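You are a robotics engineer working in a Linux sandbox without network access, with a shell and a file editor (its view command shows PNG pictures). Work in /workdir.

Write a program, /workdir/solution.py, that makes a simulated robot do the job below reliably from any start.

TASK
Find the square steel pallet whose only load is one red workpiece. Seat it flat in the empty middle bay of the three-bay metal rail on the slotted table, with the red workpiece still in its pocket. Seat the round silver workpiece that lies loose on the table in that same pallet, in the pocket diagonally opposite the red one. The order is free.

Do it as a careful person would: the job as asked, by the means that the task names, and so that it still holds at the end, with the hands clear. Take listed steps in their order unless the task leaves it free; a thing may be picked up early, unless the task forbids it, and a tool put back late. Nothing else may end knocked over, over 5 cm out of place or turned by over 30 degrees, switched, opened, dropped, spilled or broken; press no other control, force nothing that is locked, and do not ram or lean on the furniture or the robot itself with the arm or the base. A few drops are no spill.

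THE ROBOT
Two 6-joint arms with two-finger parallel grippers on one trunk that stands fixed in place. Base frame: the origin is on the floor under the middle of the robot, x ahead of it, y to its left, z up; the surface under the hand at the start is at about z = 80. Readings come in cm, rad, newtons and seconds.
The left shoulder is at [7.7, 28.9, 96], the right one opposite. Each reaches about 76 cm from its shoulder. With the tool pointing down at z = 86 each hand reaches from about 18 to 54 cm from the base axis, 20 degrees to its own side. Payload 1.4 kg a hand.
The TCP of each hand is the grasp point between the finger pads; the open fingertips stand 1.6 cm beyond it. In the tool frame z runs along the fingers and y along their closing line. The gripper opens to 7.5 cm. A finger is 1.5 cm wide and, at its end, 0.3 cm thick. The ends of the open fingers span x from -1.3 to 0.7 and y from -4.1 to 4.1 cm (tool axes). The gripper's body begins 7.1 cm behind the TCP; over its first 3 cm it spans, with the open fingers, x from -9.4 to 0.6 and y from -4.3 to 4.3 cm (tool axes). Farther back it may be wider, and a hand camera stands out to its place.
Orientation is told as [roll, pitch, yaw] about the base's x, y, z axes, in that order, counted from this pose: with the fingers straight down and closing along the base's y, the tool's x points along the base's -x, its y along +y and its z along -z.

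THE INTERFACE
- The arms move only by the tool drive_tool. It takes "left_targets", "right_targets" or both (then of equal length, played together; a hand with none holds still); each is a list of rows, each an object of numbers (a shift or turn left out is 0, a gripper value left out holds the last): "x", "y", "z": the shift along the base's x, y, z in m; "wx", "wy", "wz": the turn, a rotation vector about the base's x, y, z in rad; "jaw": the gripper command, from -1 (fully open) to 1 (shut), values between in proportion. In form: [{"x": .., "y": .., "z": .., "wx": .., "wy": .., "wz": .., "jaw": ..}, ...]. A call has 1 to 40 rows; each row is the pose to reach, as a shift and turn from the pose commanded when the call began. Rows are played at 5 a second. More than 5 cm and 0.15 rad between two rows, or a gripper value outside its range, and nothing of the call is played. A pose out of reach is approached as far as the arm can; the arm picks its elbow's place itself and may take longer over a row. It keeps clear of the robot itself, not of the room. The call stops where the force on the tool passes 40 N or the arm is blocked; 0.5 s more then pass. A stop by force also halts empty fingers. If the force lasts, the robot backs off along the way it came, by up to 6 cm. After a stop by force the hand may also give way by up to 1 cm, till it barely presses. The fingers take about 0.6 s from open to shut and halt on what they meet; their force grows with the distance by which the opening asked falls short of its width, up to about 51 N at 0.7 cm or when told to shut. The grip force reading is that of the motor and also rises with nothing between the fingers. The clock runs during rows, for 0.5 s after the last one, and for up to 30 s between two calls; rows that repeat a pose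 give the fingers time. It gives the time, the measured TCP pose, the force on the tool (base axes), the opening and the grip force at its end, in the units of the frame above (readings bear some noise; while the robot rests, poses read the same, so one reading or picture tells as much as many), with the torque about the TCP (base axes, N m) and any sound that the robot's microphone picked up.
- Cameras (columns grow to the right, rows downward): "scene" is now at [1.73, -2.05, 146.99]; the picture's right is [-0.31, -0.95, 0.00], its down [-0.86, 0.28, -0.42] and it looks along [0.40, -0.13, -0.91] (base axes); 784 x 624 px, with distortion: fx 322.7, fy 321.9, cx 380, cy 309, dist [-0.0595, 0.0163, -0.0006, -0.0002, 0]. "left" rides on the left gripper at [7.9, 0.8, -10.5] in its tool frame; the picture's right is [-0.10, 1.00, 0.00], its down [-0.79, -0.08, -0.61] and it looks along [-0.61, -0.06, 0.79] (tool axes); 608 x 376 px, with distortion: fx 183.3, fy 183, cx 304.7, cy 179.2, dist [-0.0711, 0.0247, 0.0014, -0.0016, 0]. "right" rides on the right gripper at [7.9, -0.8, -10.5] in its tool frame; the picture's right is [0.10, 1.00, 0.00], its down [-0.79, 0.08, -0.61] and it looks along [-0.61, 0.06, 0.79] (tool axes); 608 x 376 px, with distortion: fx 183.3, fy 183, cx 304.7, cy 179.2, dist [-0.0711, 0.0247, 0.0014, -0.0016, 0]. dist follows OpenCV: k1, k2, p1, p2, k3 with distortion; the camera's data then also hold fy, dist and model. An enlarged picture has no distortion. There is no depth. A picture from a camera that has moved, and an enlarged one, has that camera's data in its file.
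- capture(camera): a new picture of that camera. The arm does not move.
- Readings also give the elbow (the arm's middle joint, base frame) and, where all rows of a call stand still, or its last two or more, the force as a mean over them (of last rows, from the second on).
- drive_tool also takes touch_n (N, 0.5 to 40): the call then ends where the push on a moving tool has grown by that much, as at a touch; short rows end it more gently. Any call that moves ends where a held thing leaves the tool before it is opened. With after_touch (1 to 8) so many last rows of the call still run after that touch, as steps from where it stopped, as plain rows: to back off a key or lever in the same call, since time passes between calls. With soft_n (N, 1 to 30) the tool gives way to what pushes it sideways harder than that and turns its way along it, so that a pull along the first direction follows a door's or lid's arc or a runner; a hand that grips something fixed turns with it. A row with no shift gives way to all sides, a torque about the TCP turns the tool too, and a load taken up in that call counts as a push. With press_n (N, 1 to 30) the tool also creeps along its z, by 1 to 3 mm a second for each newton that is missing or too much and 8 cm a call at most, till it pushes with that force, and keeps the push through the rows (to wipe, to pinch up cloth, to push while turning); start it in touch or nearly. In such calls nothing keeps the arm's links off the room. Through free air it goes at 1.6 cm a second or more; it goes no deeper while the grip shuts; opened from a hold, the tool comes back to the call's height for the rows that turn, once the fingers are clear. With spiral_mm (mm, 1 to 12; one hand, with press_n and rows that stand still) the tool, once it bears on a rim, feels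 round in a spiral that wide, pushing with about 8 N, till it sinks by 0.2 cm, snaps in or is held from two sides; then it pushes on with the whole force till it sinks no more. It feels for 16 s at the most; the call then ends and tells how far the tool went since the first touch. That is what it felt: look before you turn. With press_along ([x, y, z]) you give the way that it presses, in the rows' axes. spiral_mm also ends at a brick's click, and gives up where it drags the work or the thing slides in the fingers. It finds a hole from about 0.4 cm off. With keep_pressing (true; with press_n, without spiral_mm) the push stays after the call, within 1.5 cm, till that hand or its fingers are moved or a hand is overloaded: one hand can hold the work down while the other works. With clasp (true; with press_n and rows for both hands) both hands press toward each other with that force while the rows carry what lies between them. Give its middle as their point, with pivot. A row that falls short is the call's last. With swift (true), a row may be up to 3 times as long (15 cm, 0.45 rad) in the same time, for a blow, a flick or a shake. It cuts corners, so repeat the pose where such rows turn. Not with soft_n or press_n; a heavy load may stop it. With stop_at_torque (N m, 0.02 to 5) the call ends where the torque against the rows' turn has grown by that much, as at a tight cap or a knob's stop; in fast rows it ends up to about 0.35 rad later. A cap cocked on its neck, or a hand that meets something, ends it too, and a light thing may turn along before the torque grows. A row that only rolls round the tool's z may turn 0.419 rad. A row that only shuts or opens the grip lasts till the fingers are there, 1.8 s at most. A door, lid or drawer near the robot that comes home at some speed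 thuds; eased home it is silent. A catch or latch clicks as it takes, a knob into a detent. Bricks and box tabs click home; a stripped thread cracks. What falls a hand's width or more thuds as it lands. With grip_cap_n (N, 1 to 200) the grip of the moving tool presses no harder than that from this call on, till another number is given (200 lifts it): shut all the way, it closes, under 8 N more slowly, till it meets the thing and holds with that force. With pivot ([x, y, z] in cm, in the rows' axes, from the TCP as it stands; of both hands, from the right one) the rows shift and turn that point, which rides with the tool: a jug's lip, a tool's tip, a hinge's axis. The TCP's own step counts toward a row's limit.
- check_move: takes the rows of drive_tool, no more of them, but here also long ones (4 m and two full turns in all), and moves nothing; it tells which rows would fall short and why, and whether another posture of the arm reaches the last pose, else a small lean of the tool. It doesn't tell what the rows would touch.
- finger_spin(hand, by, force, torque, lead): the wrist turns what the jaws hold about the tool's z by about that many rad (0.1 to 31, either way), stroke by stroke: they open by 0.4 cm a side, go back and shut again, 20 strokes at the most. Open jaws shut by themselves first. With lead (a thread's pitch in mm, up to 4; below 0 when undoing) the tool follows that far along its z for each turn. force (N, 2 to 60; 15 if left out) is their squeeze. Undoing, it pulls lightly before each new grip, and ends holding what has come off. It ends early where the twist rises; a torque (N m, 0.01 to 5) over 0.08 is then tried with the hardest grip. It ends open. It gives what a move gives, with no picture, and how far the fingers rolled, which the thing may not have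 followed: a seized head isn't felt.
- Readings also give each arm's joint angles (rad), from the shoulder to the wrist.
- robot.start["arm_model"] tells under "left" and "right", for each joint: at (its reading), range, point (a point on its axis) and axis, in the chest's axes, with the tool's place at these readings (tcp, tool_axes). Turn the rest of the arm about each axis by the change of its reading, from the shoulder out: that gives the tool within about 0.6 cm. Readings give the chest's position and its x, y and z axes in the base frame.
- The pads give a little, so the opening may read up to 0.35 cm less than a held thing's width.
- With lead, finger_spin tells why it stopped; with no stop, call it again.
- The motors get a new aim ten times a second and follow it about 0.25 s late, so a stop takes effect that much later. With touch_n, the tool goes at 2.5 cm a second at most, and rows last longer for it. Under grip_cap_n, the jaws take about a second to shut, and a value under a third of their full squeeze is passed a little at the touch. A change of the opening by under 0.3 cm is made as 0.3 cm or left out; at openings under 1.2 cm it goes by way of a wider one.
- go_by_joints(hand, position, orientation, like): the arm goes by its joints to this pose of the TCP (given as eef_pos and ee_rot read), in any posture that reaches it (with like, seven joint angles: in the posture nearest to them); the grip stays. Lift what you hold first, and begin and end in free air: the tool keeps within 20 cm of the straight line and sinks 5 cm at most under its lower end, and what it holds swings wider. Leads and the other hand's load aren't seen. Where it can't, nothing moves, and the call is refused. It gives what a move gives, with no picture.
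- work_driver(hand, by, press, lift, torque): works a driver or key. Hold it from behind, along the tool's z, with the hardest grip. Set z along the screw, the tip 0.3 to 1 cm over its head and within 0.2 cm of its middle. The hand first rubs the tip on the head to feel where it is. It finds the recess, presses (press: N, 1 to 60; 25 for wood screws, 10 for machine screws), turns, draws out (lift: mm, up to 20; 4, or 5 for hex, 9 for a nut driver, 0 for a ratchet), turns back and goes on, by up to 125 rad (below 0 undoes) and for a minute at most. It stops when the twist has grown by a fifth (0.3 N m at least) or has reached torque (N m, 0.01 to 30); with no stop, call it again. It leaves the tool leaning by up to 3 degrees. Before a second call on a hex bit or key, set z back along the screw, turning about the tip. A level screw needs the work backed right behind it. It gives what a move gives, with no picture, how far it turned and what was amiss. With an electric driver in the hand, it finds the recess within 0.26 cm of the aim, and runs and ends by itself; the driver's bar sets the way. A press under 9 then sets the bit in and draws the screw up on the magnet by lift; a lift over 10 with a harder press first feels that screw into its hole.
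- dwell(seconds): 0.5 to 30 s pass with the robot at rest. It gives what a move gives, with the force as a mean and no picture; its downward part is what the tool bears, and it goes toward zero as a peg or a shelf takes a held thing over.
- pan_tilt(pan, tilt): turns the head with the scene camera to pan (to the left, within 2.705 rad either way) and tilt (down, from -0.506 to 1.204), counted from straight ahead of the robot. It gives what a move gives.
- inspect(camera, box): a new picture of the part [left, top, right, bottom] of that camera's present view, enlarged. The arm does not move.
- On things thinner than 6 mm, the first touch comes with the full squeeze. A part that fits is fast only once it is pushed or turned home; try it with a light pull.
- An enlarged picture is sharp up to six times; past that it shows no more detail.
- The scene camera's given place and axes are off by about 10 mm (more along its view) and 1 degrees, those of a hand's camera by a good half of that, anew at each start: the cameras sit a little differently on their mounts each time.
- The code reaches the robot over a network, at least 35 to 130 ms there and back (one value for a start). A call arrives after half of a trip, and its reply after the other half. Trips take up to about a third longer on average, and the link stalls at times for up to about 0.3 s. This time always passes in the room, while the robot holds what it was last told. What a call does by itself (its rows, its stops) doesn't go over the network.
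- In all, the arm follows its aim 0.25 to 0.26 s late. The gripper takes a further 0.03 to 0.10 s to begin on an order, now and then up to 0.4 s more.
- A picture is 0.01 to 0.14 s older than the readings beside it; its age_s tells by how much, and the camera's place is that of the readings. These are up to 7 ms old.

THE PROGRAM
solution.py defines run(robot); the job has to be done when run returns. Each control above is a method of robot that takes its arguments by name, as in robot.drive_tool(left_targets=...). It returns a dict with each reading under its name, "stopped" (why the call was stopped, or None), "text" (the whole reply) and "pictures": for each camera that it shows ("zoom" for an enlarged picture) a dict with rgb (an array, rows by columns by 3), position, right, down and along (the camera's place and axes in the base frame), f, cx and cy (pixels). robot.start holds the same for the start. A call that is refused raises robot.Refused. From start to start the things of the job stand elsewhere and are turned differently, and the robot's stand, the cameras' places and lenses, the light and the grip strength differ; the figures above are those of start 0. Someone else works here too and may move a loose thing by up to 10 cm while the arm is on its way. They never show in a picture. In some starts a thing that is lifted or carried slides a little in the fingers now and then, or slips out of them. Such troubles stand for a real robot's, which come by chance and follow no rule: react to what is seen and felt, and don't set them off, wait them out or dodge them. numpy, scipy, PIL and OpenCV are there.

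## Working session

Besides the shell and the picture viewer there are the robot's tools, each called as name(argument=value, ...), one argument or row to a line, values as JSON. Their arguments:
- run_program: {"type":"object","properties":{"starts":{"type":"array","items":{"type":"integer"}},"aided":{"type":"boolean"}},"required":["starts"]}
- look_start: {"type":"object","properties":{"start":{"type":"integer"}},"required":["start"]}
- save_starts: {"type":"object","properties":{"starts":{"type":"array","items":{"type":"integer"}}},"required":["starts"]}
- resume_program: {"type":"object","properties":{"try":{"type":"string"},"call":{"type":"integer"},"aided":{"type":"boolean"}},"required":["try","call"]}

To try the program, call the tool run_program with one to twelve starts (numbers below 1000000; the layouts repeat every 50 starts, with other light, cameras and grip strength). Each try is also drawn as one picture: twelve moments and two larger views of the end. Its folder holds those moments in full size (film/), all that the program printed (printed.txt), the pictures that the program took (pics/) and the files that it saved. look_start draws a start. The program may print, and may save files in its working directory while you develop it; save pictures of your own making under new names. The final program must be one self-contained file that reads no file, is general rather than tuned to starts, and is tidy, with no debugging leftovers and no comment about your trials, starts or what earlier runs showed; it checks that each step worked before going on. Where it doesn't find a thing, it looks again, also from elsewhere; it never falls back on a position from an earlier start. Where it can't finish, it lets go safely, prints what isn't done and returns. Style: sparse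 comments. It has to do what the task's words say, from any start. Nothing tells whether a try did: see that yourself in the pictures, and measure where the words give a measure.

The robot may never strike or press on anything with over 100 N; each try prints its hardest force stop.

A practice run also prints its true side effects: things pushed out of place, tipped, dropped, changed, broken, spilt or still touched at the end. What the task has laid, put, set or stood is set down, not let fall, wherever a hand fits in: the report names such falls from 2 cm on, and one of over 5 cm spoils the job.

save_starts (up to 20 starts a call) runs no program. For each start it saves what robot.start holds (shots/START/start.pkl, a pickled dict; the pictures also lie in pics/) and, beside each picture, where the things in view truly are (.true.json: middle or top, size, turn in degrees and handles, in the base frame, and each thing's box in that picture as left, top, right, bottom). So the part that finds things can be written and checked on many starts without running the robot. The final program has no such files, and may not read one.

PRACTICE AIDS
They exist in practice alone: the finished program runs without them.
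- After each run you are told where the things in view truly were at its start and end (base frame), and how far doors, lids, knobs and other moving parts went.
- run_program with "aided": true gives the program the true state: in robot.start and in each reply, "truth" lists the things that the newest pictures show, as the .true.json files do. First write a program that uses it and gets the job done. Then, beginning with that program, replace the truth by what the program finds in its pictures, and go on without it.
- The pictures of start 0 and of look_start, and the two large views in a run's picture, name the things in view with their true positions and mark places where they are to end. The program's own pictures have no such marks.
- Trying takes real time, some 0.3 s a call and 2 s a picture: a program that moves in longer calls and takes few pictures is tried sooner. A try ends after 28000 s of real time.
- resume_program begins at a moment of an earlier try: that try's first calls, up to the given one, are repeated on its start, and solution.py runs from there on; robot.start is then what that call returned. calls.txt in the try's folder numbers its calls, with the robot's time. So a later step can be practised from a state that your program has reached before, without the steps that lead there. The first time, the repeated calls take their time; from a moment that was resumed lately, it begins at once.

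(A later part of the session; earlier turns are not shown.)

```bash
cd /workdir/dev; sed -n 1,420p p_job.py
```

```text
# ---------------------------------------------------------------- the job

HEAD_VIEWS = ((0.05, 1.0), (0.45, 1.0), (-0.35, 1.0), (0.05, 0.8), (0.05, 1.2))
ATTEMPTS = 14
PALLET_WEIGHT, PIECE_WEIGHT = 3.3, 0.8
POCKET_OPENING, PIECE_OPENING, RELEASE_OPENING = 4.9, 6.6, 5.4
CAMERA_FOOT = np.array([8.85, 0.0, -9.8])  # lowest edge of the hand camera, tool frame
FINGER_FOOT = line([0.7, 0, -2], CORNER, [-0.55, 0, 1.6], [-2.4, 0, -0.6])[:, :3]


def pinch(pallet, sign, tilt):
    """The hand pose with a finger in each of the pockets beside the red workpiece."""
    H = aim(UP * (POCKET_Z - 0.08), np.pi / 4 if sign > 0 else -3 * np.pi / 4, tilt)
    return pallet @ raised(H, 0, 1.2 * (np.pi / 4 - tilt))


def clasp(piece, heading, tilt):
    """The hand pose that holds a workpiece from its middle up."""
    point = put(piece, MIDDLE) - UP * (0.1 + 0.55 * np.sin(lean_of(piece)))
    return raised(aim(point, heading, tilt), 0, 0.9 * (np.pi / 4 - tilt))


class Job:
    def __init__(self, robot):
        self.robot = robot
        self.arms = [Arm(robot, name) for name in ('left', 'right')]
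        self.rail = self.pallet = self.silver = self.head = None
        self.silver_seen_close = False

    # ------------------------------------------------------------ state

    def bay_offset(self):
        """The pallet's offset from the nearest square seat in the middle bay, in the rail's axes."""
        X = inv(self.rail) @ self.pallet
        return gap(X, level(UP * FLOOR_Z, np.round(yaw_of(X) / (np.pi / 2)) * np.pi / 2))

    def pallet_seated(self):
        d = self.bay_offset()
        return abs(d[0]) < 0.65 and abs(d[1]) < 1.0 and d[2] < 0.2 and norm(d[3:5]) < 0.028

    def seat(self, yaw=0.0):
        return level(put(self.pallet, SEATS[2]), yaw)

    def silver_seated(self):
        d = self.silver[:3, 3] - self.seat()[:3, 3]
        return norm(d[:2]) < 0.45 and d[2] < 0.3 and lean_of(self.silver) < 0.12

    def hiders(self):
        return [(rail_hides, self.rail), (pallet_hides, self.pallet)]

    # ------------------------------------------------------------ the head camera

    def view(self, point, half):
        return enlarged(self.robot, 'scene', self.lens, self.cam, point, half)

    def survey(self, head):
        """Finds all three things. What has not moved keeps the place that a hand camera gave it."""
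        if head != self.head:
            self.robot.pan_tilt(pan=head[0], tilt=head[1])
            self.lens = self.robot.capture(camera='scene')['pictures']['scene']
            self.cam, self.head = camera_of(self.lens), None
        eye, along = self.cam[:3, 3], self.cam[:3, 2]
        centre = eye + along * (TABLE - eye[2]) / along[2] + [4, 0, 0]
        wide = self.view(centre, 200)
        close = self.find_rail(wide, centre) if self.head is None else self.view(self.rail[:3, 3], 100)
        self.head = head
        self.find_pallet(wide, close)
        self.find_silver(wide, close, centre)

    def find_rail(self, wide, centre):
        """The rail lies level on the table, which also corrects the head camera's place."""
        X, hit = rail_in(wide, centre + [4, 0, 0]) if self.rail is None else (self.rail, 1.0)
        close = self.view(X[:3, 3], 100)
        spread = [0.3, 0.3, 0.6, 0.012, 0.012, 0.01] if self.rail is None else [1, 1, 1, 0.015, 0.015, 0.015]
        X, hit = close.fit(rail_edges, X, spread, tries=6000)
        log('rail', hit, X[:3, 3])  #D
        if hit < 0.45:
            raise Retry('the rail is not in view')
        if self.rail is None:
            upright = nudge(self.cam, np.r_[0, 0, 0, np.cross(X[:3, 2], UP)]) @ inv(self.cam) @ X
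            self.rail = level([*upright[:2, 3], TABLE], yaw_of(upright))
        self.cam = wide.cam = close.cam = self.rail @ inv(X) @ self.cam
        return close

    def find_pallet(self, wide, close):
        hiders = self.hiders()[:1]
        for red in sorted(red_spots(wide), key=lambda p: norm(p - self.rail[:3, 3])):
            in_rail = (np.abs(put(inv(self.rail), red)[:2]) < [6, RAIL_END]).all()
            shot = close if in_rail else self.view(red, 70)
            X, hit = pallet_at(shot, red, hiders)
            flat = level([*X[:2, 3], TABLE + FLOOR_Z * in_rail], yaw_of(X))
            flat, flat_hit = shot.fit(pallet_edges, flat, [0.4, 0.4, 0.03, 0.002, 0.002, 0.04], hiders)
            X, hit = (flat, flat_hit) if flat_hit > hit - 0.05 else (X, hit)
            empty = [pocket_is_empty(shot, X, k) for k in (1, 2, 3)]
            known = self.pallet is not None and norm(gap(X, self.pallet)[:3]) < 15
            log('scene pallet', hit, flat_hit, deg(gap(inv(self.rail) @ X, np.eye(4))), empty, dump('scene', shot, (pallet_edges, X, hiders)))  #D
            if hit > 0.42 and (all(empty) or known and any(empty)):
                if not known or norm(gap(X, self.pallet)[:2]) > 0.5:
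                    self.pallet = X
                return
        raise Retry('the pallet with the red workpiece is not in view')

    def find_silver(self, wide, close, centre):
        """Tries the likely poses first, then those that it may have tumbled into."""
        def fit(guess, lean):
            shot = self.view(put(guess, MIDDLE), 65)
            X, hit = shot.fit(piece_edges, guess, [0.3, 0.3, 0.05 + 2 * lean] + [lean] * 3, self.hiders())
            log('scene piece', hit, put(X, MIDDLE), np.degrees(lean_of(X)), looks_silver(shot, X), dump('scene', shot, (piece_edges, X, self.hiders())))  #D
            return X, hit * looks_silver(shot, X)

        def candidates():
            grid = np.stack(np.meshgrid(np.arange(-48, 33, 4), np.arange(-48, 49, 4), [0]), -1).reshape(-1, 3)
            places, on_rail = put(self.rail, grid), (np.abs(grid[:, :2]) < [6, 21]).all(1)
            on_table = ~on_rail & (np.abs(places - centre).max(1) < 36)
            if self.silver is not None and not self.silver_seen_close:
                yield fit(self.seat(), 0.005)
            yield from (fit(X, 0.005) for X in piece_guesses(wide, places[on_table] + MIDDLE, [0 * UP], 3))
            on_side = leanings([np.pi / 2], 12, np.pi)
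            turns = [0 * UP] + leanings([0.3, 0.6, 0.95], 12) + on_side
            yield from (fit(X, 0.12) for X in piece_guesses(close, places[on_rail] + 2.6 * UP, turns, 6)
                        if looks_silver(close, X))
            yield from (fit(X, 0.1) for X in piece_guesses(wide, places[on_table] + PIECE_R * UP, on_side, 5))

        X, hit = fit(self.silver, 0.005) if self.silver_seen_close else (None, 0.0)
        if hit > 0.42:
            return
        for found in candidates():
            X, hit = max((X, hit), found, key=lambda r: r[1])
            if hit > 0.48:
                break
        self.silver_seen_close = False
        if hit < 0.42:
            raise Retry('the silver workpiece is not in view')
        self.silver = X

    # ------------------------------------------------------------ the hand cameras

    def locate(self, arm, point, pallet=None, piece=None):
        """Corrects the hand's pose by the rail and measures the pallet. Held things are given in the tool frame."""
        shot, C = arm.look(point), level(point)

        def expected():
            return self.pallet if pallet is None else arm.hand @ pallet

        def load():
            return [(piece_hides, self.silver if piece is None else arm.hand @ piece)]

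        def anchor(parts, spread, hiders, tries):
            X, hit = shot.fit(joined(*[(e, h, inv(C) @ Y) for e, h, Y in parts]), C, spread, hiders, tries=tries)
            log('  anchor', hit, deg(gap(X, C)))  #D
            if hit > 0.38:
                arm.seen_at(C @ inv(X) @ arm.hand)
                shot.cam = arm.hand @ arm.mount
            return hit

        rail = (rail_edges, rail_hides, self.rail)
        if not arm.located:
            anchor([rail, (pallet_edges, pallet_hides, expected())], [1.2, 1.2, 1, 0.05, 0.05, 0.05], load(), 30000)
        rail_hit = anchor([rail], [0.25, 0.25, 0.25, 0.01, 0.01, 0.01], [(pallet_hides, expected())] + load(), 1500)
        X, hit = shot.fit(pallet_edges, expected(), [0.4, 0.4, 0.3, 0.04, 0.04, 0.04], self.hiders()[:1] + load(), tries=6000)
        _v = dump('pal', shot, (rail_edges, self.rail, [(pallet_hides, X)] + load()), (pallet_edges, X, [(rail_hides, self.rail)] + load()))  #D
        arm.located = hit > 0.34 and (arm.located or rail_hit > 0.42)
        if not arm.located:
            log('  pallet NOT FOUND', hit, _v)  #D
            raise Retry('the hand camera does not show the pallet where it should be')
        if put(inv(X), shot.cam[:3, 3])[2] > 6:  # the red workpiece has some play in its pocket
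            X = shot.refine(plate_edges, X, X, np.array([0.2] * 3 + [0.02] * 3), self.hiders()[:1] + load(), [1] * 6)[0]
        self.pallet = X
        log('  pallet', hit, deg(self.bay_offset()), 'corner', put(inv(X) @ arm.hand, CORNER), 'tilt', np.degrees(np.arccos(-(inv(X) @ arm.hand)[2, 2])), _v)  #D
        return shot

    def see_silver(self, arm, guess, shift, lean, least=0.42, shot=None):
        shot = shot or arm.look(put(guess, MIDDLE), 130)
        X, hit = shot.fit(piece_edges, guess, [shift, shift, max(0.4, shift * (lean > 0.1))] + [lean] * 3, self.hiders(), tries=6000)
        log('  piece', hit, deg(gap(X, guess)), 'lean', np.degrees(lean_of(X)), 'corner', put(inv(level(X[:3, 3], heading_of(arm.hand))) @ arm.hand, CORNER), 'seat', X[:3, 3] - self.seat()[:3, 3], 'groove', groove_hit(shot, X, self.hiders()), groove_hit(shot, X @ OVERTURNED, self.hiders()), dump('piece', shot, (piece_edges, X, self.hiders())))  #D
        self.silver_seen_close = False
        if hit < least or not looks_silver(shot, X):
            raise Retry('the hand camera does not show the silver workpiece where it should be')
        self.silver, self.silver_seen_close = X, not arm.shut
        if groove_hit(shot, X @ OVERTURNED, self.hiders()) > groove_hit(shot, X, self.hiders()) + 0.15:
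            self.silver = X @ OVERTURNED
            raise Retry('the silver workpiece lies the other way up')

    # ------------------------------------------------------------ the pallet

    def plan_pallet(self, arms):
        """The arm, side and least tilt that reach both the pallet and the bay."""
        goal = level(put(self.rail, UP * FLOOR_Z), yaw_of(self.pallet) - self.bay_offset()[5])
        for elbow, steepest in ((0.8, 44), (0.65, 50), (0.45, 54)):
            for tilt in np.radians(np.arange(24, steepest + 1, 2)):
                for arm, sign in itertools.product(arms, (1, -1)):
                    if arm.reaches([raised(pinch(P, sign, tilt), 1.8) for P in (self.pallet, goal)], elbow):
                        log('plan pallet', arm.name, sign, np.degrees(tilt), elbow)  #D
                        return arm, sign, tilt, goal
        raise Retry('the pallet is out of reach')

    def silver_in_the_way(self, sign, tilt, goal):
        hands = between(pinch(self.pallet, sign, tilt), pinch(goal, sign, tilt), 1, 1) + [pinch(self.pallet, sign, tilt)]
        d = np.array([put(H, CAMERA_FOOT) for H in hands]) - put(self.silver, UP * PIECE_H)
        return bool(((np.linalg.norm(d[:, :2], axis=1) < 6) & (d[:, 2] < 0.8)).any())

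    def grasp_pallet(self, arm, sign, tilt):
        for _ in range(3):
            arm.move(raised(pinch(self.pallet, sign, tilt), 1.8), step=1)
            arm.settle(raised(pinch(self.pallet, sign, tilt), 1.8))
            arm.move(raised(pinch(self.pallet, sign, tilt), -0.3), step=0.7, free=False)
            self.locate(arm, self.pallet[:3, 3])
            d = gap(arm.hand, pinch(self.pallet, sign, tilt))
            if d[2] < 0.45 and norm(d[:2]) < 0.9:
                arm.grip(0)
                if 3.0 < arm.width < 4.0:
                    return
                arm.grip(POCKET_OPENING)
            arm.move(raised(arm.hand, 1.8), step=1, free=False)
        raise Retry('the fingers do not get a hold in the pockets')

    def steer_pallet(self, arm, held, target, within):
        """Brings the held pallet to this pose, and gives its place in the hand as seen there."""
        for _ in range(3):
            H = target @ inv(held)
            if put(H, CAMERA_FOOT)[2] < TABLE + 1.5 or not arm.reaches([H], 0.2):
                raise Retry('the pallet has turned in the fingers')
            arm.move(H, step=1 if norm(gap(target, self.pallet)[:3]) > 4 else 0.5)
            arm.settle(H, 0.3, 2)
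            self.locate(arm, target[:3, 3], held)
            held, d = inv(arm.hand) @ self.pallet, gap(self.pallet, target)
            if norm(d[:2]) < within and abs(d[2]) + 5 * norm(d[3:5]) < 1.2 * within:
                break
        return held

    def seat_pallet(self):
        arm, sign, tilt, goal = self.plan_pallet(self.arms)
        if self.silver_in_the_way(sign, tilt + 0.04, goal):
            self.set_silver_aside()
        G = pinch(self.pallet, sign, tilt)
        arm.move(raised(G, 14, 10), raised(G, 8, 4), step=3.5, width=POCKET_OPENING)
        self.locate(arm, self.pallet[:3, 3])
        if self.pallet_seated():
            return
        arm, sign, tilt, goal = self.plan_pallet([arm])
        arm.move(raised(pinch(self.pallet, sign, tilt), 4, 1), step=1.5)
        self.locate(arm, self.pallet[:3, 3])
        self.grasp_pallet(arm, sign, tilt)

        # Between the walls it need only clear the divider.
        d, held = self.bay_offset(), inv(arm.hand) @ self.pallet
        start = level(self.pallet[:3, 3], yaw_of(self.pallet))
        height = 1.75 if abs(d[0]) < 1.0 else 3.2
        lifted = self.rail @ pose([d[0] * (height > 2), d[1], height]) @ inv(self.rail) @ goal
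        arm.load, arm.rest = PALLET_WEIGHT, start @ inv(held)
        held = self.steer_pallet(arm, held, lifted, 0.5)
        held = self.steer_pallet(arm, held, pose(UP * height) @ goal, 0.45)
        arm.rest = goal @ inv(held)
        arm.move(pose(UP * 0.8) @ goal @ inv(held), step=0.5)
        arm.settle(pose(UP * 0.8) @ goal @ inv(held), 0.2)
        arm.move(pose(UP * -0.2) @ goal @ inv(held), step=0.4, free=False)
        self.pallet = arm.hand @ held
        self.let_go(arm, 4.6)
        self.locate(arm, goal[:3, 3])
        if not self.pallet_seated():
            raise Retry('the pallet does not lie flat in the bay')

    # ------------------------------------------------------------ the silver workpiece

    def clearance(self, H, width):
        """How far the open fingers and the camera stay above the rail's walls and the red workpiece."""
        P = put(H, np.vstack([FINGER_FOOT + [0, s * (width / 2 + t), 0] for s in (-1, 1) for t in (0, 0.3, 0.6)]))
        x, y, z = put(inv(self.rail), P).T
        red = put(self.pallet, SEATS[0] + UP * PIECE_H)
        over_wall = (z - np.interp(y, WALL_Y, WALL_TOP, -9, -9))[np.abs(np.abs(x) - WALL_IN) < 0.5]
        over_red = (P - red)[np.linalg.norm((P - red)[:, :2], axis=1) < PIECE_R + 0.4, 2]
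        x, _, z = put(inv(self.rail) @ H, CAMERA_FOOT)
        return np.r_[over_wall, over_red, z - (3.5 if abs(x) < WALL_OUT + 3 else 1.0), 0.3].min()

    def heading_for(self, arm, piece, tilt, width):
        """The heading nearest to the arm's own that keeps the fingers clear."""
        own = arm.bearing(piece)
        return max(own + np.arange(-1.0, 1.01, 0.1),
                   key=lambda a: self.clearance(clasp(piece, a, tilt), width) - 0.1 * abs(a - own))

    def plan_silver(self):
        """The arm, its headings at the workpiece and at the pocket, and the least tilt that reaches both."""
        for tilt, arm in itertools.product(np.radians(np.arange(18, 49, 3)), self.arms):
            pick = self.heading_for(arm, self.silver, tilt, PIECE_OPENING)
            place = self.heading_for(arm, self.seat(), tilt, RELEASE_OPENING)
            if arm.reaches([raised(clasp(X, a, tilt), 3) for X, a in ((self.silver, pick), (self.seat(), place))], 0.85):
                log('plan silver', arm.name, np.degrees([pick, place, tilt]))  #D
                return arm, pick, place, tilt
        raise Retry('the silver workpiece is out of reach')

    def plan_righting(self, spot):
        """The arm, heading and tilt that take the workpiece across its axis, and the tilt that rights it best."""
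        plans = []
        for arm, off, tilt in itertools.product(self.arms, np.arange(-1.2, 1.21, 0.1), np.arange(-0.35, 0.9, 0.1)):
            heading = arm.bearing(self.silver) + off
            forward, sideways, up = self.silver[:3, 2] @ turn(UP * heading)
            upright, skew = tilt + np.arctan2(forward, up), np.arcsin(min(abs(sideways), 1))
            after = np.clip(upright, -0.4, 0.87)
            cost = 3 * min(skew, 2.2 - skew) + abs(upright - after) + 0.2 * (abs(off) + abs(tilt - 0.4))
            cost -= 3 * self.clearance(clasp(self.silver, heading, tilt), PIECE_OPENING)
            plans.append((cost, arm, heading, tilt, after))
        for _, arm, heading, tilt, after in sorted(plans, key=lambda plan: plan[0]):
            poses = [clasp(self.silver, heading, tilt), clasp(spot, arm.bearing(spot), after)]
            if arm.reaches([raised(H, height) for H in poses for height in (0, 4)]):
                log('plan righting', arm.name, np.degrees([heading, tilt, after]), self.silver[:3, 2])  #D
                return arm, heading, tilt, after
        raise Retry('the silver workpiece is out of reach')

    def grasp_silver(self, arm, heading, tilt):
        """Comes down on it in stages, with a look at each. Gives its pose in the tool frame."""
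        stands = abs(self.silver[2, 2]) > 0.999 and put(self.silver, MIDDLE)[2] < TABLE + 1.6
        lean = 0.01 if stands else 0.12
        G = clasp(self.silver, heading, tilt)
        arm.move(raised(G, 11, 2), raised(G, 7, 1), step=3.5, width=PIECE_OPENING)
        self.see_silver(arm, self.silver, 0.7, lean)
        arm.move(raised(clasp(self.silver, heading, tilt), 3.2), step=1.5)
        self.see_silver(arm, self.silver, 0.4, lean)
        arm.move(clasp(self.silver, heading, tilt), step=1, free=stands)
        self.see_silver(arm, self.silver, 0.3, lean)
        if norm(gap(arm.hand, clasp(self.silver, heading, tilt))[:3]) > 0.3:
            arm.move(clasp(self.silver, heading, tilt), free=False)
        self.silver_seen_close = False
        arm.grip(0)
        if not (3.6 < arm.width < 4.3 if stands else 2.2 < arm.width < 4.9):
            raise Retry('the fingers do not hold the silver workpiece')
        arm.load, arm.rest = PIECE_WEIGHT, arm.hand
        X = self.silver @ level(0 * UP, heading - yaw_of(self.silver))
        if lean_of(X) < 0.05:
            X = level(X[:3, 3], heading)
        return pose([0, -put(inv(arm.hand) @ X, MIDDLE)[1], 0]) @ inv(arm.hand) @ X

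    def carry_silver(self, arm, held, target):
        """Low over the table, and high enough over the rail even if it slides in the fingers."""
        start = level(put(arm.hand @ held, MIDDLE) - MIDDLE, heading_of(arm.hand))
        path = []
        for X in between(start, target, 2.0, 0.1):
            near_rail = (np.abs(put(inv(self.rail), X[:3, 3])[:2]) < [WALL_OUT + 7, RAIL_END + 7]).all()
            near_red = norm((X[:3, 3] - put(self.pallet, SEATS[0]))[:2]) < 6.5
            height = 4.6 if near_red else 4.2 if near_rail else 1.8
            path.append(level([*X[:2, 3], TABLE + height], yaw_of(X)) @ inv(start) @ arm.hand)
        arm.move(raised(arm.hand, path[0][2, 3] - arm.hand[2, 3]), step=1)
        arm.move(*path, step=2.2)

    def set_silver_aside(self):
        """Sets it down on the open table, turned as far toward upright as the wrist allows."""
        spot = level(put(self.rail, [-24, np.clip(put(inv(self.rail), self.silver[:3, 3])[1], -10, 5), 0]))
        arm, heading, tilt, after = self.plan_righting(spot)
        self.withdraw(but=arm)
        self.locate_first(arm)
        held = self.grasp_silver(arm, heading, tilt)
        self.carry_silver(arm, held, level(spot[:3, 3], arm.bearing(spot)))
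        X = aim(spot[:3, 3], arm.bearing(spot), after) @ held
        height = MIDDLE[2] * abs(X[2, 2]) + PIECE_R * np.sin(lean_of(X))
        X[:3, 3] += spot[:3, 3] + UP * height - put(X, MIDDLE)
        arm.rest = X @ inv(held)
        arm.move(raised(arm.rest, 1.5))
        arm.move(raised(arm.rest, -0.3), step=0.5, free=False)
        self.silver = X
        self.let_go(arm, PIECE_OPENING)
        self.withdraw()

    def locate_first(self, arm):
        if not arm.located:
            G = aim(self.rail[:3, 3], arm.bearing(self.rail), 0.6)
            arm.move(raised(G, 15, 12), raised(G, 10, 7), step=3.5)
            self.locate(arm, self.rail[:3, 3])

    def check_hold(self, arm, held):
        """Measures the pallet and the held workpiece in one picture. Gives the latter's pose in the tool frame."""
        shot = self.locate(arm, self.seat()[:3, 3], piece=held)
        self.see_silver(arm, arm.hand @ held, 0.35, 0.06, 0.3, shot)
        return inv(arm.hand) @ self.silver

    def insert_silver(self, arm, held, heading):
        """Tips the workpiece, leads its low edge to the pocket's wall and rights it; failing that, goes straight down."""
        def at(forward, height, tip=0.0):
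            return self.seat(heading) @ pose([forward, 0, height], turn([0, -tip, 0])) @ inv(held)

        for tipped in (True, True, False, True):
            held = self.check_hold(arm, held)
            above = at(0.5, 2.0, 0.2) if tipped else at(-0.05, 1.6)
            arm.move(above, step=1)
            arm.settle(above, 0.2 if tipped else 0.13, 2)
            if tipped:
                arm.move(at(0.5, 0.6, 0.2), step=0.5, free=False)
                arm.move(at(-0.55, 0.5, 0.2), step=0.3, free=False)
                arm.move(at(-0.4, 0.3), at(0, -0.4), step=0.5, free=False)
            else:
                arm.move(at(-0.05, -0.25), step=0.5, free=False)
            d = gap(arm.hand, at(0, 0))
            log('INSERT', tipped, gap(arm.hand, at(0, 0))[:3])  #D
            if d[2] < 0.45 and norm(d[:2]) < 0.7:
                return
            arm.move(raised(arm.hand, 2.2 - d[2]), step=0.7, free=False)
        raise Retry('the silver workpiece does not go into its pocket')

    def seat_silver(self):
        arm, pick, place, tilt = self.plan_silver()
        self.withdraw(but=arm)
        self.locate_first(arm)
        held = self.grasp_silver(arm, pick, tilt)
        self.carry_silver(arm, held, self.seat(place))
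        self.insert_silver(arm, held, place)
        self.silver = self.seat()
        self.let_go(arm, RELEASE_OPENING)
        self.see_silver(arm, self.seat(), 0.3, 0.1, 0.3, self.locate(arm, self.seat()[:3, 3]))
        if not self.silver_seated():
            raise Retry('the silver workpiece does not sit in its pocket')

    # ------------------------------------------------------------ the whole

    def let_go(self, arm, width):
        arm.load, arm.rest = 0.0, None
        arm.move(arm.hand, free=False)
        arm.grip(width)
        arm.move(raised(arm.hand, 2), raised(arm.hand, 6, 2.5), step=1)

    def withdraw(self, but=None):
        """Sets down what is still held and takes the hands out of the head camera's view."""
```

```bash
cd /workdir/dev; sed -n '421,$p' p_job.py; cat x4.py
```

```text
        for arm in self.arms:
            home = pose([27, 33 if arm.name == 'left' else -33, 102], DOWN)
            if arm is but or norm(gap(arm.hand, home)[:3]) < 4:
                continue
            if arm.rest is not None and arm.width > 2:
                above = arm.rest.copy()
                above[2, 3] = max(arm.hand[2, 3], above[2, 3] + (4.2 if arm.load < 2 else 1.75))
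                arm.move(raised(arm.hand, above[2, 3] - arm.hand[2, 3]), above, raised(arm.rest, -0.2), step=1, free=False)
            arm.load, arm.rest = 0.0, None
            if arm.shut and arm.width > 2:
                self.let_go(arm, arm.width + 1.3)
            H, rise = arm.hand, max(0.0, TABLE + 14 - arm.hand[2, 3])
            arm.move(raised(H, 0.3 * rise), raised(H, rise, rise), home, step=4)

    def undone(self):
        steps = []
        if self.pallet is None or not self.pallet_seated():
            steps.append('seating the pallet in the middle bay')
        if self.silver is None or not self.silver_seated():
            steps.append('seating the silver workpiece in its pocket')
        return steps

    def work(self):
        """True once the head camera has seen the job done, with the hands withdrawn."""
        for arm in self.arms:
            any(arm.calibrate() for _ in range(3))
        views = itertools.cycle(HEAD_VIEWS)
        head, last = next(views), None
        for _ in range(ATTEMPTS):
            surveyed = False
            try:
                self.withdraw()
                self.survey(head)
                surveyed = True
                if not self.undone():
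                    return True
                if lean_of(self.silver) > 0.25:
                    self.set_silver_aside()
                    continue
                if not self.pallet_seated():
                    self.seat_pallet()
                if not self.silver_seated():
                    self.seat_silver()
            except (Retry, self.robot.Refused) as trouble:
                print('Looking again:', trouble)
                log('RETRY', trouble)  #D
                head, last = head if surveyed and str(trouble) != last else next(views), str(trouble)
        return False


def run(robot):
    job = Job(robot)
    if job.work():
        print('Done: the pallet lies in the middle bay with both workpieces in their pockets.')
        return
    for _ in range(3):
        with contextlib.suppress(Retry, robot.Refused):
            job.withdraw()
    print('Not done:', '; '.join(job.undone() or ['the last check by sight']))
DROPS = [(-20, 0, 4.0, 1.15, -1.5), (-4.2, 0.0, 4.4, 0, None), (-3.6, -3.0, 4.4, 0, None)]
_ins = Job.insert_silver
def _drop(self, arm, held, heading):
    if not DROPS:
        return _ins(self, arm, held, heading)
    x, y, z, pitch, yaw = DROPS.pop(0)
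    p = self.seat()[:3, 3]
    yaw = heading if yaw is None else yaw
    arm.move(level([p[0] + x, p[1] + y, TABLE + 4.4], yaw) @ inv(held))
    arm.move(level([p[0] + x, p[1] + y, TABLE + z], yaw) @ pose(R=turn([0, pitch, 0])) @ inv(held), free=False)
    log('DROP', x, y, z)
    arm.grip(5.5)
    arm.rest = None
    arm.load = 0
    raise Retry('forced drop')
Job.insert_silver = _drop
ATTEMPTS = 20
```

```bash
cd /workdir; ls runs | tail -12; cat dev/sum.py dev/dbg.py dev/sheet.py; d=$(ls -d runs/019*14*); echo $d; ls $d | head -30; grep -n "STOP\|SHORT\|RETRY\|plan\|DROP" $d/log.txt | cut -c1-260
```

```text
016_start2
016_start29
016_start5
016_start6
016_start7
016_start8
017_start13
017_start51
018_start13
018_start51
019_start14
019_start15
import sys,glob,re
for d in sorted(glob.glob('/workdir/runs/'+sys.argv[1]+'*')):
    L=open(d+'/log.txt').read().splitlines()
    out=[]
    for l in L:
        t=l.split()
        if not t: continue
        if t[0] in('left','right') and t[1]=='fingers': out.append('f'+t[2])
        elif t[0]=='rail': out.append('|R'+t[1])
        elif t[0]=='scene': out.append(('P' if t[1]=='pallet' else 'S')+t[2]+('' if 'False' not in l else 'x'))
        elif t[0]=='anchor': out.append('a'+t[1][1:])
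        elif t[0]=='pallet' and t[1]=='NOT': out.append('pNOT'+t[3][1:]+t[-1])
        elif t[0]=='pallet': out.append('p'+t[1][1:])
        elif t[0]=='piece': out.append('s'+t[1][1:])
        elif t[0]=='plan': out.append('<'+' '.join(t[1:])+'>' if t[1]=='pallet' else '')
        elif t[0]=='INSERT': out.append('INS'+t[1][0]+''.join(l.split(t[1])[1]))
        elif t[0]=='RETRY': out.append('RETRY('+' '.join(t[1:])[4:60]+')')
        elif t[0] in('SHORT',): out.append('SHORT')
        elif t[0]=='STOP': out.append('STOP@'+t[1])
        elif len(t)>1 and t[1]=='grip' and t[2]=='0': out.append('G'+t[4])
    print(d.split('/')[-1],' '.join(o for o in out if o))
import pickle,glob,time
exec(open('/workdir/dev/p_geom.py').read()+open('/workdir/dev/p_model.py').read()+open('/workdir/dev/p_shot.py').read()+open('/workdir/dev/p_find.py').read())
np.set_printoptions(precision=2,suppress=True,linewidth=170)
def draw(shot,items,k=2):
    im=cv2.resize(shot.rgb[:,:,::-1],None,fx=k,fy=k,interpolation=cv2.INTER_CUBIC)
    for (model,X,hid),col in zip(items,[(0,255,0),(255,128,0),(255,0,255),(0,255,255)]):
        E=shot.seen(model,X,hid)
        for u in shot.project(put(X,E[:,:3])):
            cv2.circle(im,tuple(int(round(((a+.5)*k-.5)*16)) for a in u),14,col,-1,cv2.LINE_AA,4)
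    return im
def truth(T):
    p=T['steel pallet three']; red=np.array(T['red workpiece']['centre'])
    y=np.radians(p['yaw']); c=np.array(p['centre'])
    best=max(range(4),key=lambda k:(turn(UP*(y+k*np.pi/2))@[1,1,0])@(red-c))
    return level([*T['middle rail bay']['top'][:2],80]),level([c[0],c[1],80.3],y+best*np.pi/2),level([*T['silver workpiece']['centre'][:2],80])
STARTS=[0, 1, 3, 4, 9, 16, 20, 25, 29, 30, 38, 21]
def data(s): return pickle.load(open(f'/workdir/runs/006_start{s}/data.pkl','rb'))
R0=np.diag([-1.,1,-1])
def tcp(r,h): return pose(r[h+'_eef_pos'],Rotation.from_euler('xyz',r[h+'_ee_rot']).as_matrix()@R0)
def deg(g): return np.r_[g[:3],np.degrees(g[3:])]
def both(rel):
    def m(eye):
        A=rail_edges(eye); e2=put(inv(rel),eye); A=A[~pallet_hides(put(inv(rel),A[:,:3]),e2)]
        B=pallet_edges(e2); B=np.c_[put(rel,B[:,:3]),B[:,3:]@rel[:3,:3].T]
        return np.vstack([A,B[~rail_hides(B,eye)]])
    return m
def load(f):
    d=pickle.load(open(f,'rb')); p=d['pic']; p=dict(p); 
    if p['rgb'].ndim<3: p['rgb']=cv2.imdecode(p['rgb'],1)
    s=Shot(p,d['cam']); 
    if d.get('fingers'): s.hiders=[(finger_hides(d['fingers'][0],k),d['fingers'][1]) for k in (-1,1)]
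    return s,d['X']
def grid(ims,out='/workdir/pics/m1.png',c=2,W=912):
    H=int(W*.62); o=[]
    for im in ims:
        k=min(W/im.shape[1],H/im.shape[0]); im=cv2.resize(im,None,fx=k,fy=k,interpolation=cv2.INTER_AREA)
        z=np.zeros((H,W,3),np.uint8); z[:im.shape[0],:im.shape[1]]=im[:H,:W]; o.append(z)
    while len(o)%c: o.append(o[0]*0)
    cv2.imwrite(out,np.vstack([np.hstack(o[i:i+c]) for i in range(0,len(o),c)]))
import sys,glob,cv2,numpy as np
d=sys.argv[1]; sel=[int(a) for a in sys.argv[2:]]
fs=sorted(glob.glob(f'/workdir/runs/{d}/v*.jpg'),key=lambda f:int(f.split('/')[-1][1:].split('_')[0]))
if sel: fs=[f for f in fs if int(f.split('/')[-1][1:].split('_')[0]) in sel]
n=len(fs); c=1 if n==1 else 2 if n<=4 else 3 if n<=9 else 4
W=min(912,1900//c); H=int(W*.62)
ims=[]
for f in fs:
    im=cv2.imread(f); k=min(W/im.shape[1],H/im.shape[0]); im=cv2.resize(im,None,fx=k,fy=k,interpolation=cv2.INTER_AREA)
    o=np.zeros((H,W,3),np.uint8); o[:im.shape[0],:im.shape[1]]=im[:H,:W]
    cv2.putText(o,f.split('/')[-1],(5,20),0,.6,(0,0,255),2); ims.append(o)
while len(ims)%c: ims.append(ims[0]*0)
cv2.imwrite('/workdir/pics/m1.png',np.vstack([np.hstack(ims[i:i+c]) for i in range(0,len(ims),c)]))
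runs/019_start14
calls.txt
film
film.png
log.txt
pics
printed.txt
solution.py
v01_scene.jpg
v01_scene.pkl
v02_scene.jpg
v02_scene.pkl
v03_pal.jpg
v03_pal.pkl
v04_pal.jpg
v04_pal.pkl
v05_pal.jpg
v05_pal.pkl
v06_pal.jpg
v06_pal.pkl
v07_pal.jpg
v07_pal.pkl
v08_pal.jpg
v08_pal.pkl
v09_pal.jpg
v09_pal.pkl
v100_scene.jpg
v100_scene.pkl
v101_scene.jpg
v101_scene.pkl
v102_scene.jpg
8:plan pallet left 1 24.0 0.8
13:plan pallet left 1 28.0 0.8
39:plan silver left [-41.22 -16.02 18]
51:DROP -20 0 4.0
53:RETRY forced drop
67:plan righting left [-87.78 -20.05 49.85] [0.08 -1 0]
82:SHORT 
84:SHORT 
89:plan silver left [-33.08 -16.02 18]
101:DROP -4.2 0.0 4.4
103:RETRY forced drop
113:plan righting left [-84.91 37.24 49.85] [0.02 -1 -0.05]
116:RETRY the hand camera does not show the silver workpiece where it should be
117:STOP 137.0 stopped in row 12 (left hand): the force on the tool passed its limit at 47 N (the readings are from after the stop); the commanded pose is now the measured one |  [50.59 14.44 83.21]
118:RETRY the left arm stopped (stopped in row 12 (left hand): the force on the tool passed its limit at 47 N (the readings are from after the stop); the commanded pose is now the measured one)
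136:RETRY the silver workpiece is not in view
147:plan righting left [-84.89 42.97 49.85] [0.02 -1 -0.09]
150:RETRY the hand camera does not show the silver workpiece where it should be
161:plan righting left [-84.9 37.24 49.85] [0.02 -1 -0.09]
164:RETRY the hand camera does not show the silver workpiece where it should be
180:RETRY the silver workpiece is not in view
191:plan righting left [-84.94 37.24 49.85] [0.02 -1 -0.09]
194:RETRY the hand camera does not show the silver workpiece where it should be
205:plan righting left [-84.78 42.97 49.85] [0.02 -1 -0.09]
208:RETRY the hand camera does not show the silver workpiece where it should be
219:plan righting left [-87.16 14.32 49.85] [0.02 -1 -0.05]
222:RETRY the hand camera does not show the silver workpiece where it should be
240:RETRY the silver workpiece is not in view
250:plan righting left [-84.9 42.97 49.85] [0.02 -1 -0.09]
253:RETRY the hand camera does not show the silver workpiece where it should be
269:plan righting left [-56.72 -2.86 49.85] [0.59 -0.81 0.02]
272:RETRY the hand camera does not show the silver workpiece where it should be
288:RETRY the silver workpiece is not in view
305:RETRY the silver workpiece is not in view
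315:plan righting left [-87.16 14.32 49.85] [0.02 -1 -0.05]
318:RETRY the hand camera does not show the silver workpiece where it should be
328:plan righting left [-87.16 14.32 49.85] [0.03 -1 -0.05]
331:RETRY the hand camera does not show the silver workpiece where it should be
345:plan righting left [12.68 -14.32 49.85] [0.98 0.2 -0.01]
346:SHORT 
362:SHORT 
364:SHORT 
366:SHORT 
368:SHORT 
```

```bash
cd /workdir; d=runs/019_start14; sed -n 100,120p $d/log.txt | cut -c1-260; grep -n "" $d/calls.txt | awk -F' ' '{print}' | sed -n 95,125p | cut -c1-260; ls $d/film
```

```text
l 118.0 to [46.8 17.1 87.4] err [0.01 -0.05 -0.12 -0.26 0.08 -0.14] sag [1.7 -1.3 0.6] q3 1.48 Fz -0.6 w 3.87
DROP -4.2 0.0 4.4
left grip 5.5 -> 5.47 0.0 at [46.69 17.19 87.15] F [-3.1, 1.4, -0.4]
RETRY forced drop
l 122.4 to [27 33 102] err [0.15 0.03 0.44 0.06 -0.52 -0.08] sag [1.7 -1.3 0.6] q3 1.64 Fz -3.7 w 5.47
rail 0.62 [54.87 13.57 80.37]
scene pallet 0.57 0.57 [0.03 0.14 0.29 -0.05 0.04 -89.81] [np.True_, np.True_, np.True_] v34
scene piece 0.22 [50.61 16.67 81.67] 0.08 True v35
scene piece 0.18 [39.98 17.16 81.26] 0.09 True v36
scene piece 0.1 [48.77 50.12 81.24] 0.07 False v37
scene piece 0.11 [54.49 46.62 81.24] 0.08 False v38
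scene piece 0.32 [50.28 11.35 82.81] 38.5 True v39
scene piece 0.61 [55.58 8.87 82.6] 92.73 True v40
plan righting left [-84.91 37.24 49.85] [0.02 -1 -0.05]
l 133.8 to [55.4 10.4 90.6] err [-0.07 0.18 -0.27 -0.06 0.96 -0.14] sag [1.7 -0.7 0.3] q3 0.35 Fz -1.0 w 6.58
  piece 0.21 [1.01 1.43 -0.08 6.34 -0.17 6.4] lean 99.03 corner [1.27 -1.29 6.11] seat [5.15 -5.44 2.12] groove 0.08 0.04 v41
RETRY the hand camera does not show the silver workpiece where it should be
STOP 137.0 stopped in row 12 (left hand): the force on the tool passed its limit at 47 N (the readings are from after the stop); the commanded pose is now the measured one |  [50.59 14.44 83.21]
RETRY the left arm stopped (stopped in row 12 (left hand): the force on the tool passed its limit at 47 N (the readings are from after the stop); the commanded pose is now the measured one)
l 143.6 to [27 33 102] err [0.02 0.3 -1.59 1.23 3.51 0.27] sag [0.5 0.5 -0.9] q3 1.69 Fz 1.6 w 6.58
rail 0.65 [54.02 13.72 80.11]
95:95 125.9 s inspect
96:96 126.2 s inspect
97:97 126.5 s inspect
98:98 128.5 s inspect
99:99 128.9 s inspect
100:100 133.8 s drive_tool
101:101 133.8 s inspect
102:102 137.0 s drive_tool
103:103 143.6 s drive_tool
104:104 145.2 s pan_tilt
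105:105 145.2 s capture
106:106 145.3 s inspect
107:107 145.4 s inspect
108:108 146.6 s inspect
109:109 147.4 s inspect
110:110 147.7 s inspect
111:111 148.1 s inspect
112:112 149.9 s inspect
113:113 150.2 s inspect
114:114 150.6 s inspect
115:115 151.0 s inspect
116:116 151.4 s inspect
117:117 153.8 s inspect
118:118 154.2 s inspect
119:119 154.6 s inspect
120:120 154.9 s inspect
121:121 155.3 s inspect
122:122 157.0 s pan_tilt
123:123 157.0 s capture
124:124 157.1 s inspect
125:125 157.2 s inspect
00_0s.png
01_19s.png
02_54s.png
03_85s.png
04_108s.png
05_134s.png
06_167s.png
07_202s.png
08_240s.png
09_271s.png
10_330s.png
11_398s.png
```

```bash
cd /workdir; d=runs/019_start14; sed -n 120,146p $d/log.txt | cut -c1-200; python3 dev/sheet.py 019_start14 36 40 41 52
```

```text
rail 0.65 [54.02 13.72 80.11]
scene pallet 0.61 0.61 [-0.08 0.09 0.29 -0.19 0.06 -89.81] [np.True_, np.True_, np.True_] v42
scene piece 0.23 [50.49 16.65 81.68] 0.05 True v43
scene piece 0.13 [39.64 17.06 81.25] 0.01 True v44
scene piece 0.16 [65.79 -34.43 81.26] 0.04 False v45
scene piece 0.18 [64.84 -26.98 81.25] 0.13 False v46
scene piece 0.33 [54.73 -5.33 82.61] 87.53 True v47
scene piece 0.16 [53.3 -5.35 82.65] 87.71 True v48
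scene piece 0.3 [50.29 23.3 82.51] 39.16 True v49
scene piece 0.29 [50.16 11.12 82.79] 34.73 True v50
scene piece 0.28 [50.18 17.37 82.51] 31.76 True v51
scene piece 0.69 [40.18 17.16 82.11] 90.55 False v52
scene piece 0.24 [61.05 -34.03 82.03] 89.45 False v53
scene piece 0.17 [62.86 -35.01 82.11] 88.39 True v54
scene piece 0.25 [76.67 -1.35 82.02] 88.91 True v55
scene piece 0.23 [59.75 -33.29 82.05] 91.03 False v56
RETRY the silver workpiece is not in view
rail 0.65 [54.45 13.1 80.16]
scene pallet 0.6 0.6 [-0.08 0.09 0.3 -0.15 0.04 -89.85] [np.True_, np.True_, np.True_] v57
scene piece 0.24 [50.39 16.77 81.68] 0.13 True v58
scene piece 0.16 [39.79 17.15 81.25] 0.08 True v59
scene piece 0.17 [51.98 -27.45 81.27] 0.15 True v60
scene piece 0.16 [57.31 37.05 81.25] 0.07 True v61
scene piece 0.39 [50.15 11.45 82.84] 35.95 True v62
scene piece 0.27 [49.97 32.54 82.09] 60.82 True v63
scene piece 0.38 [50.24 23.3 82.62] 36.76 True v64
scene piece 0.57 [55.77 8.82 82.58] 95.0 True v65
```

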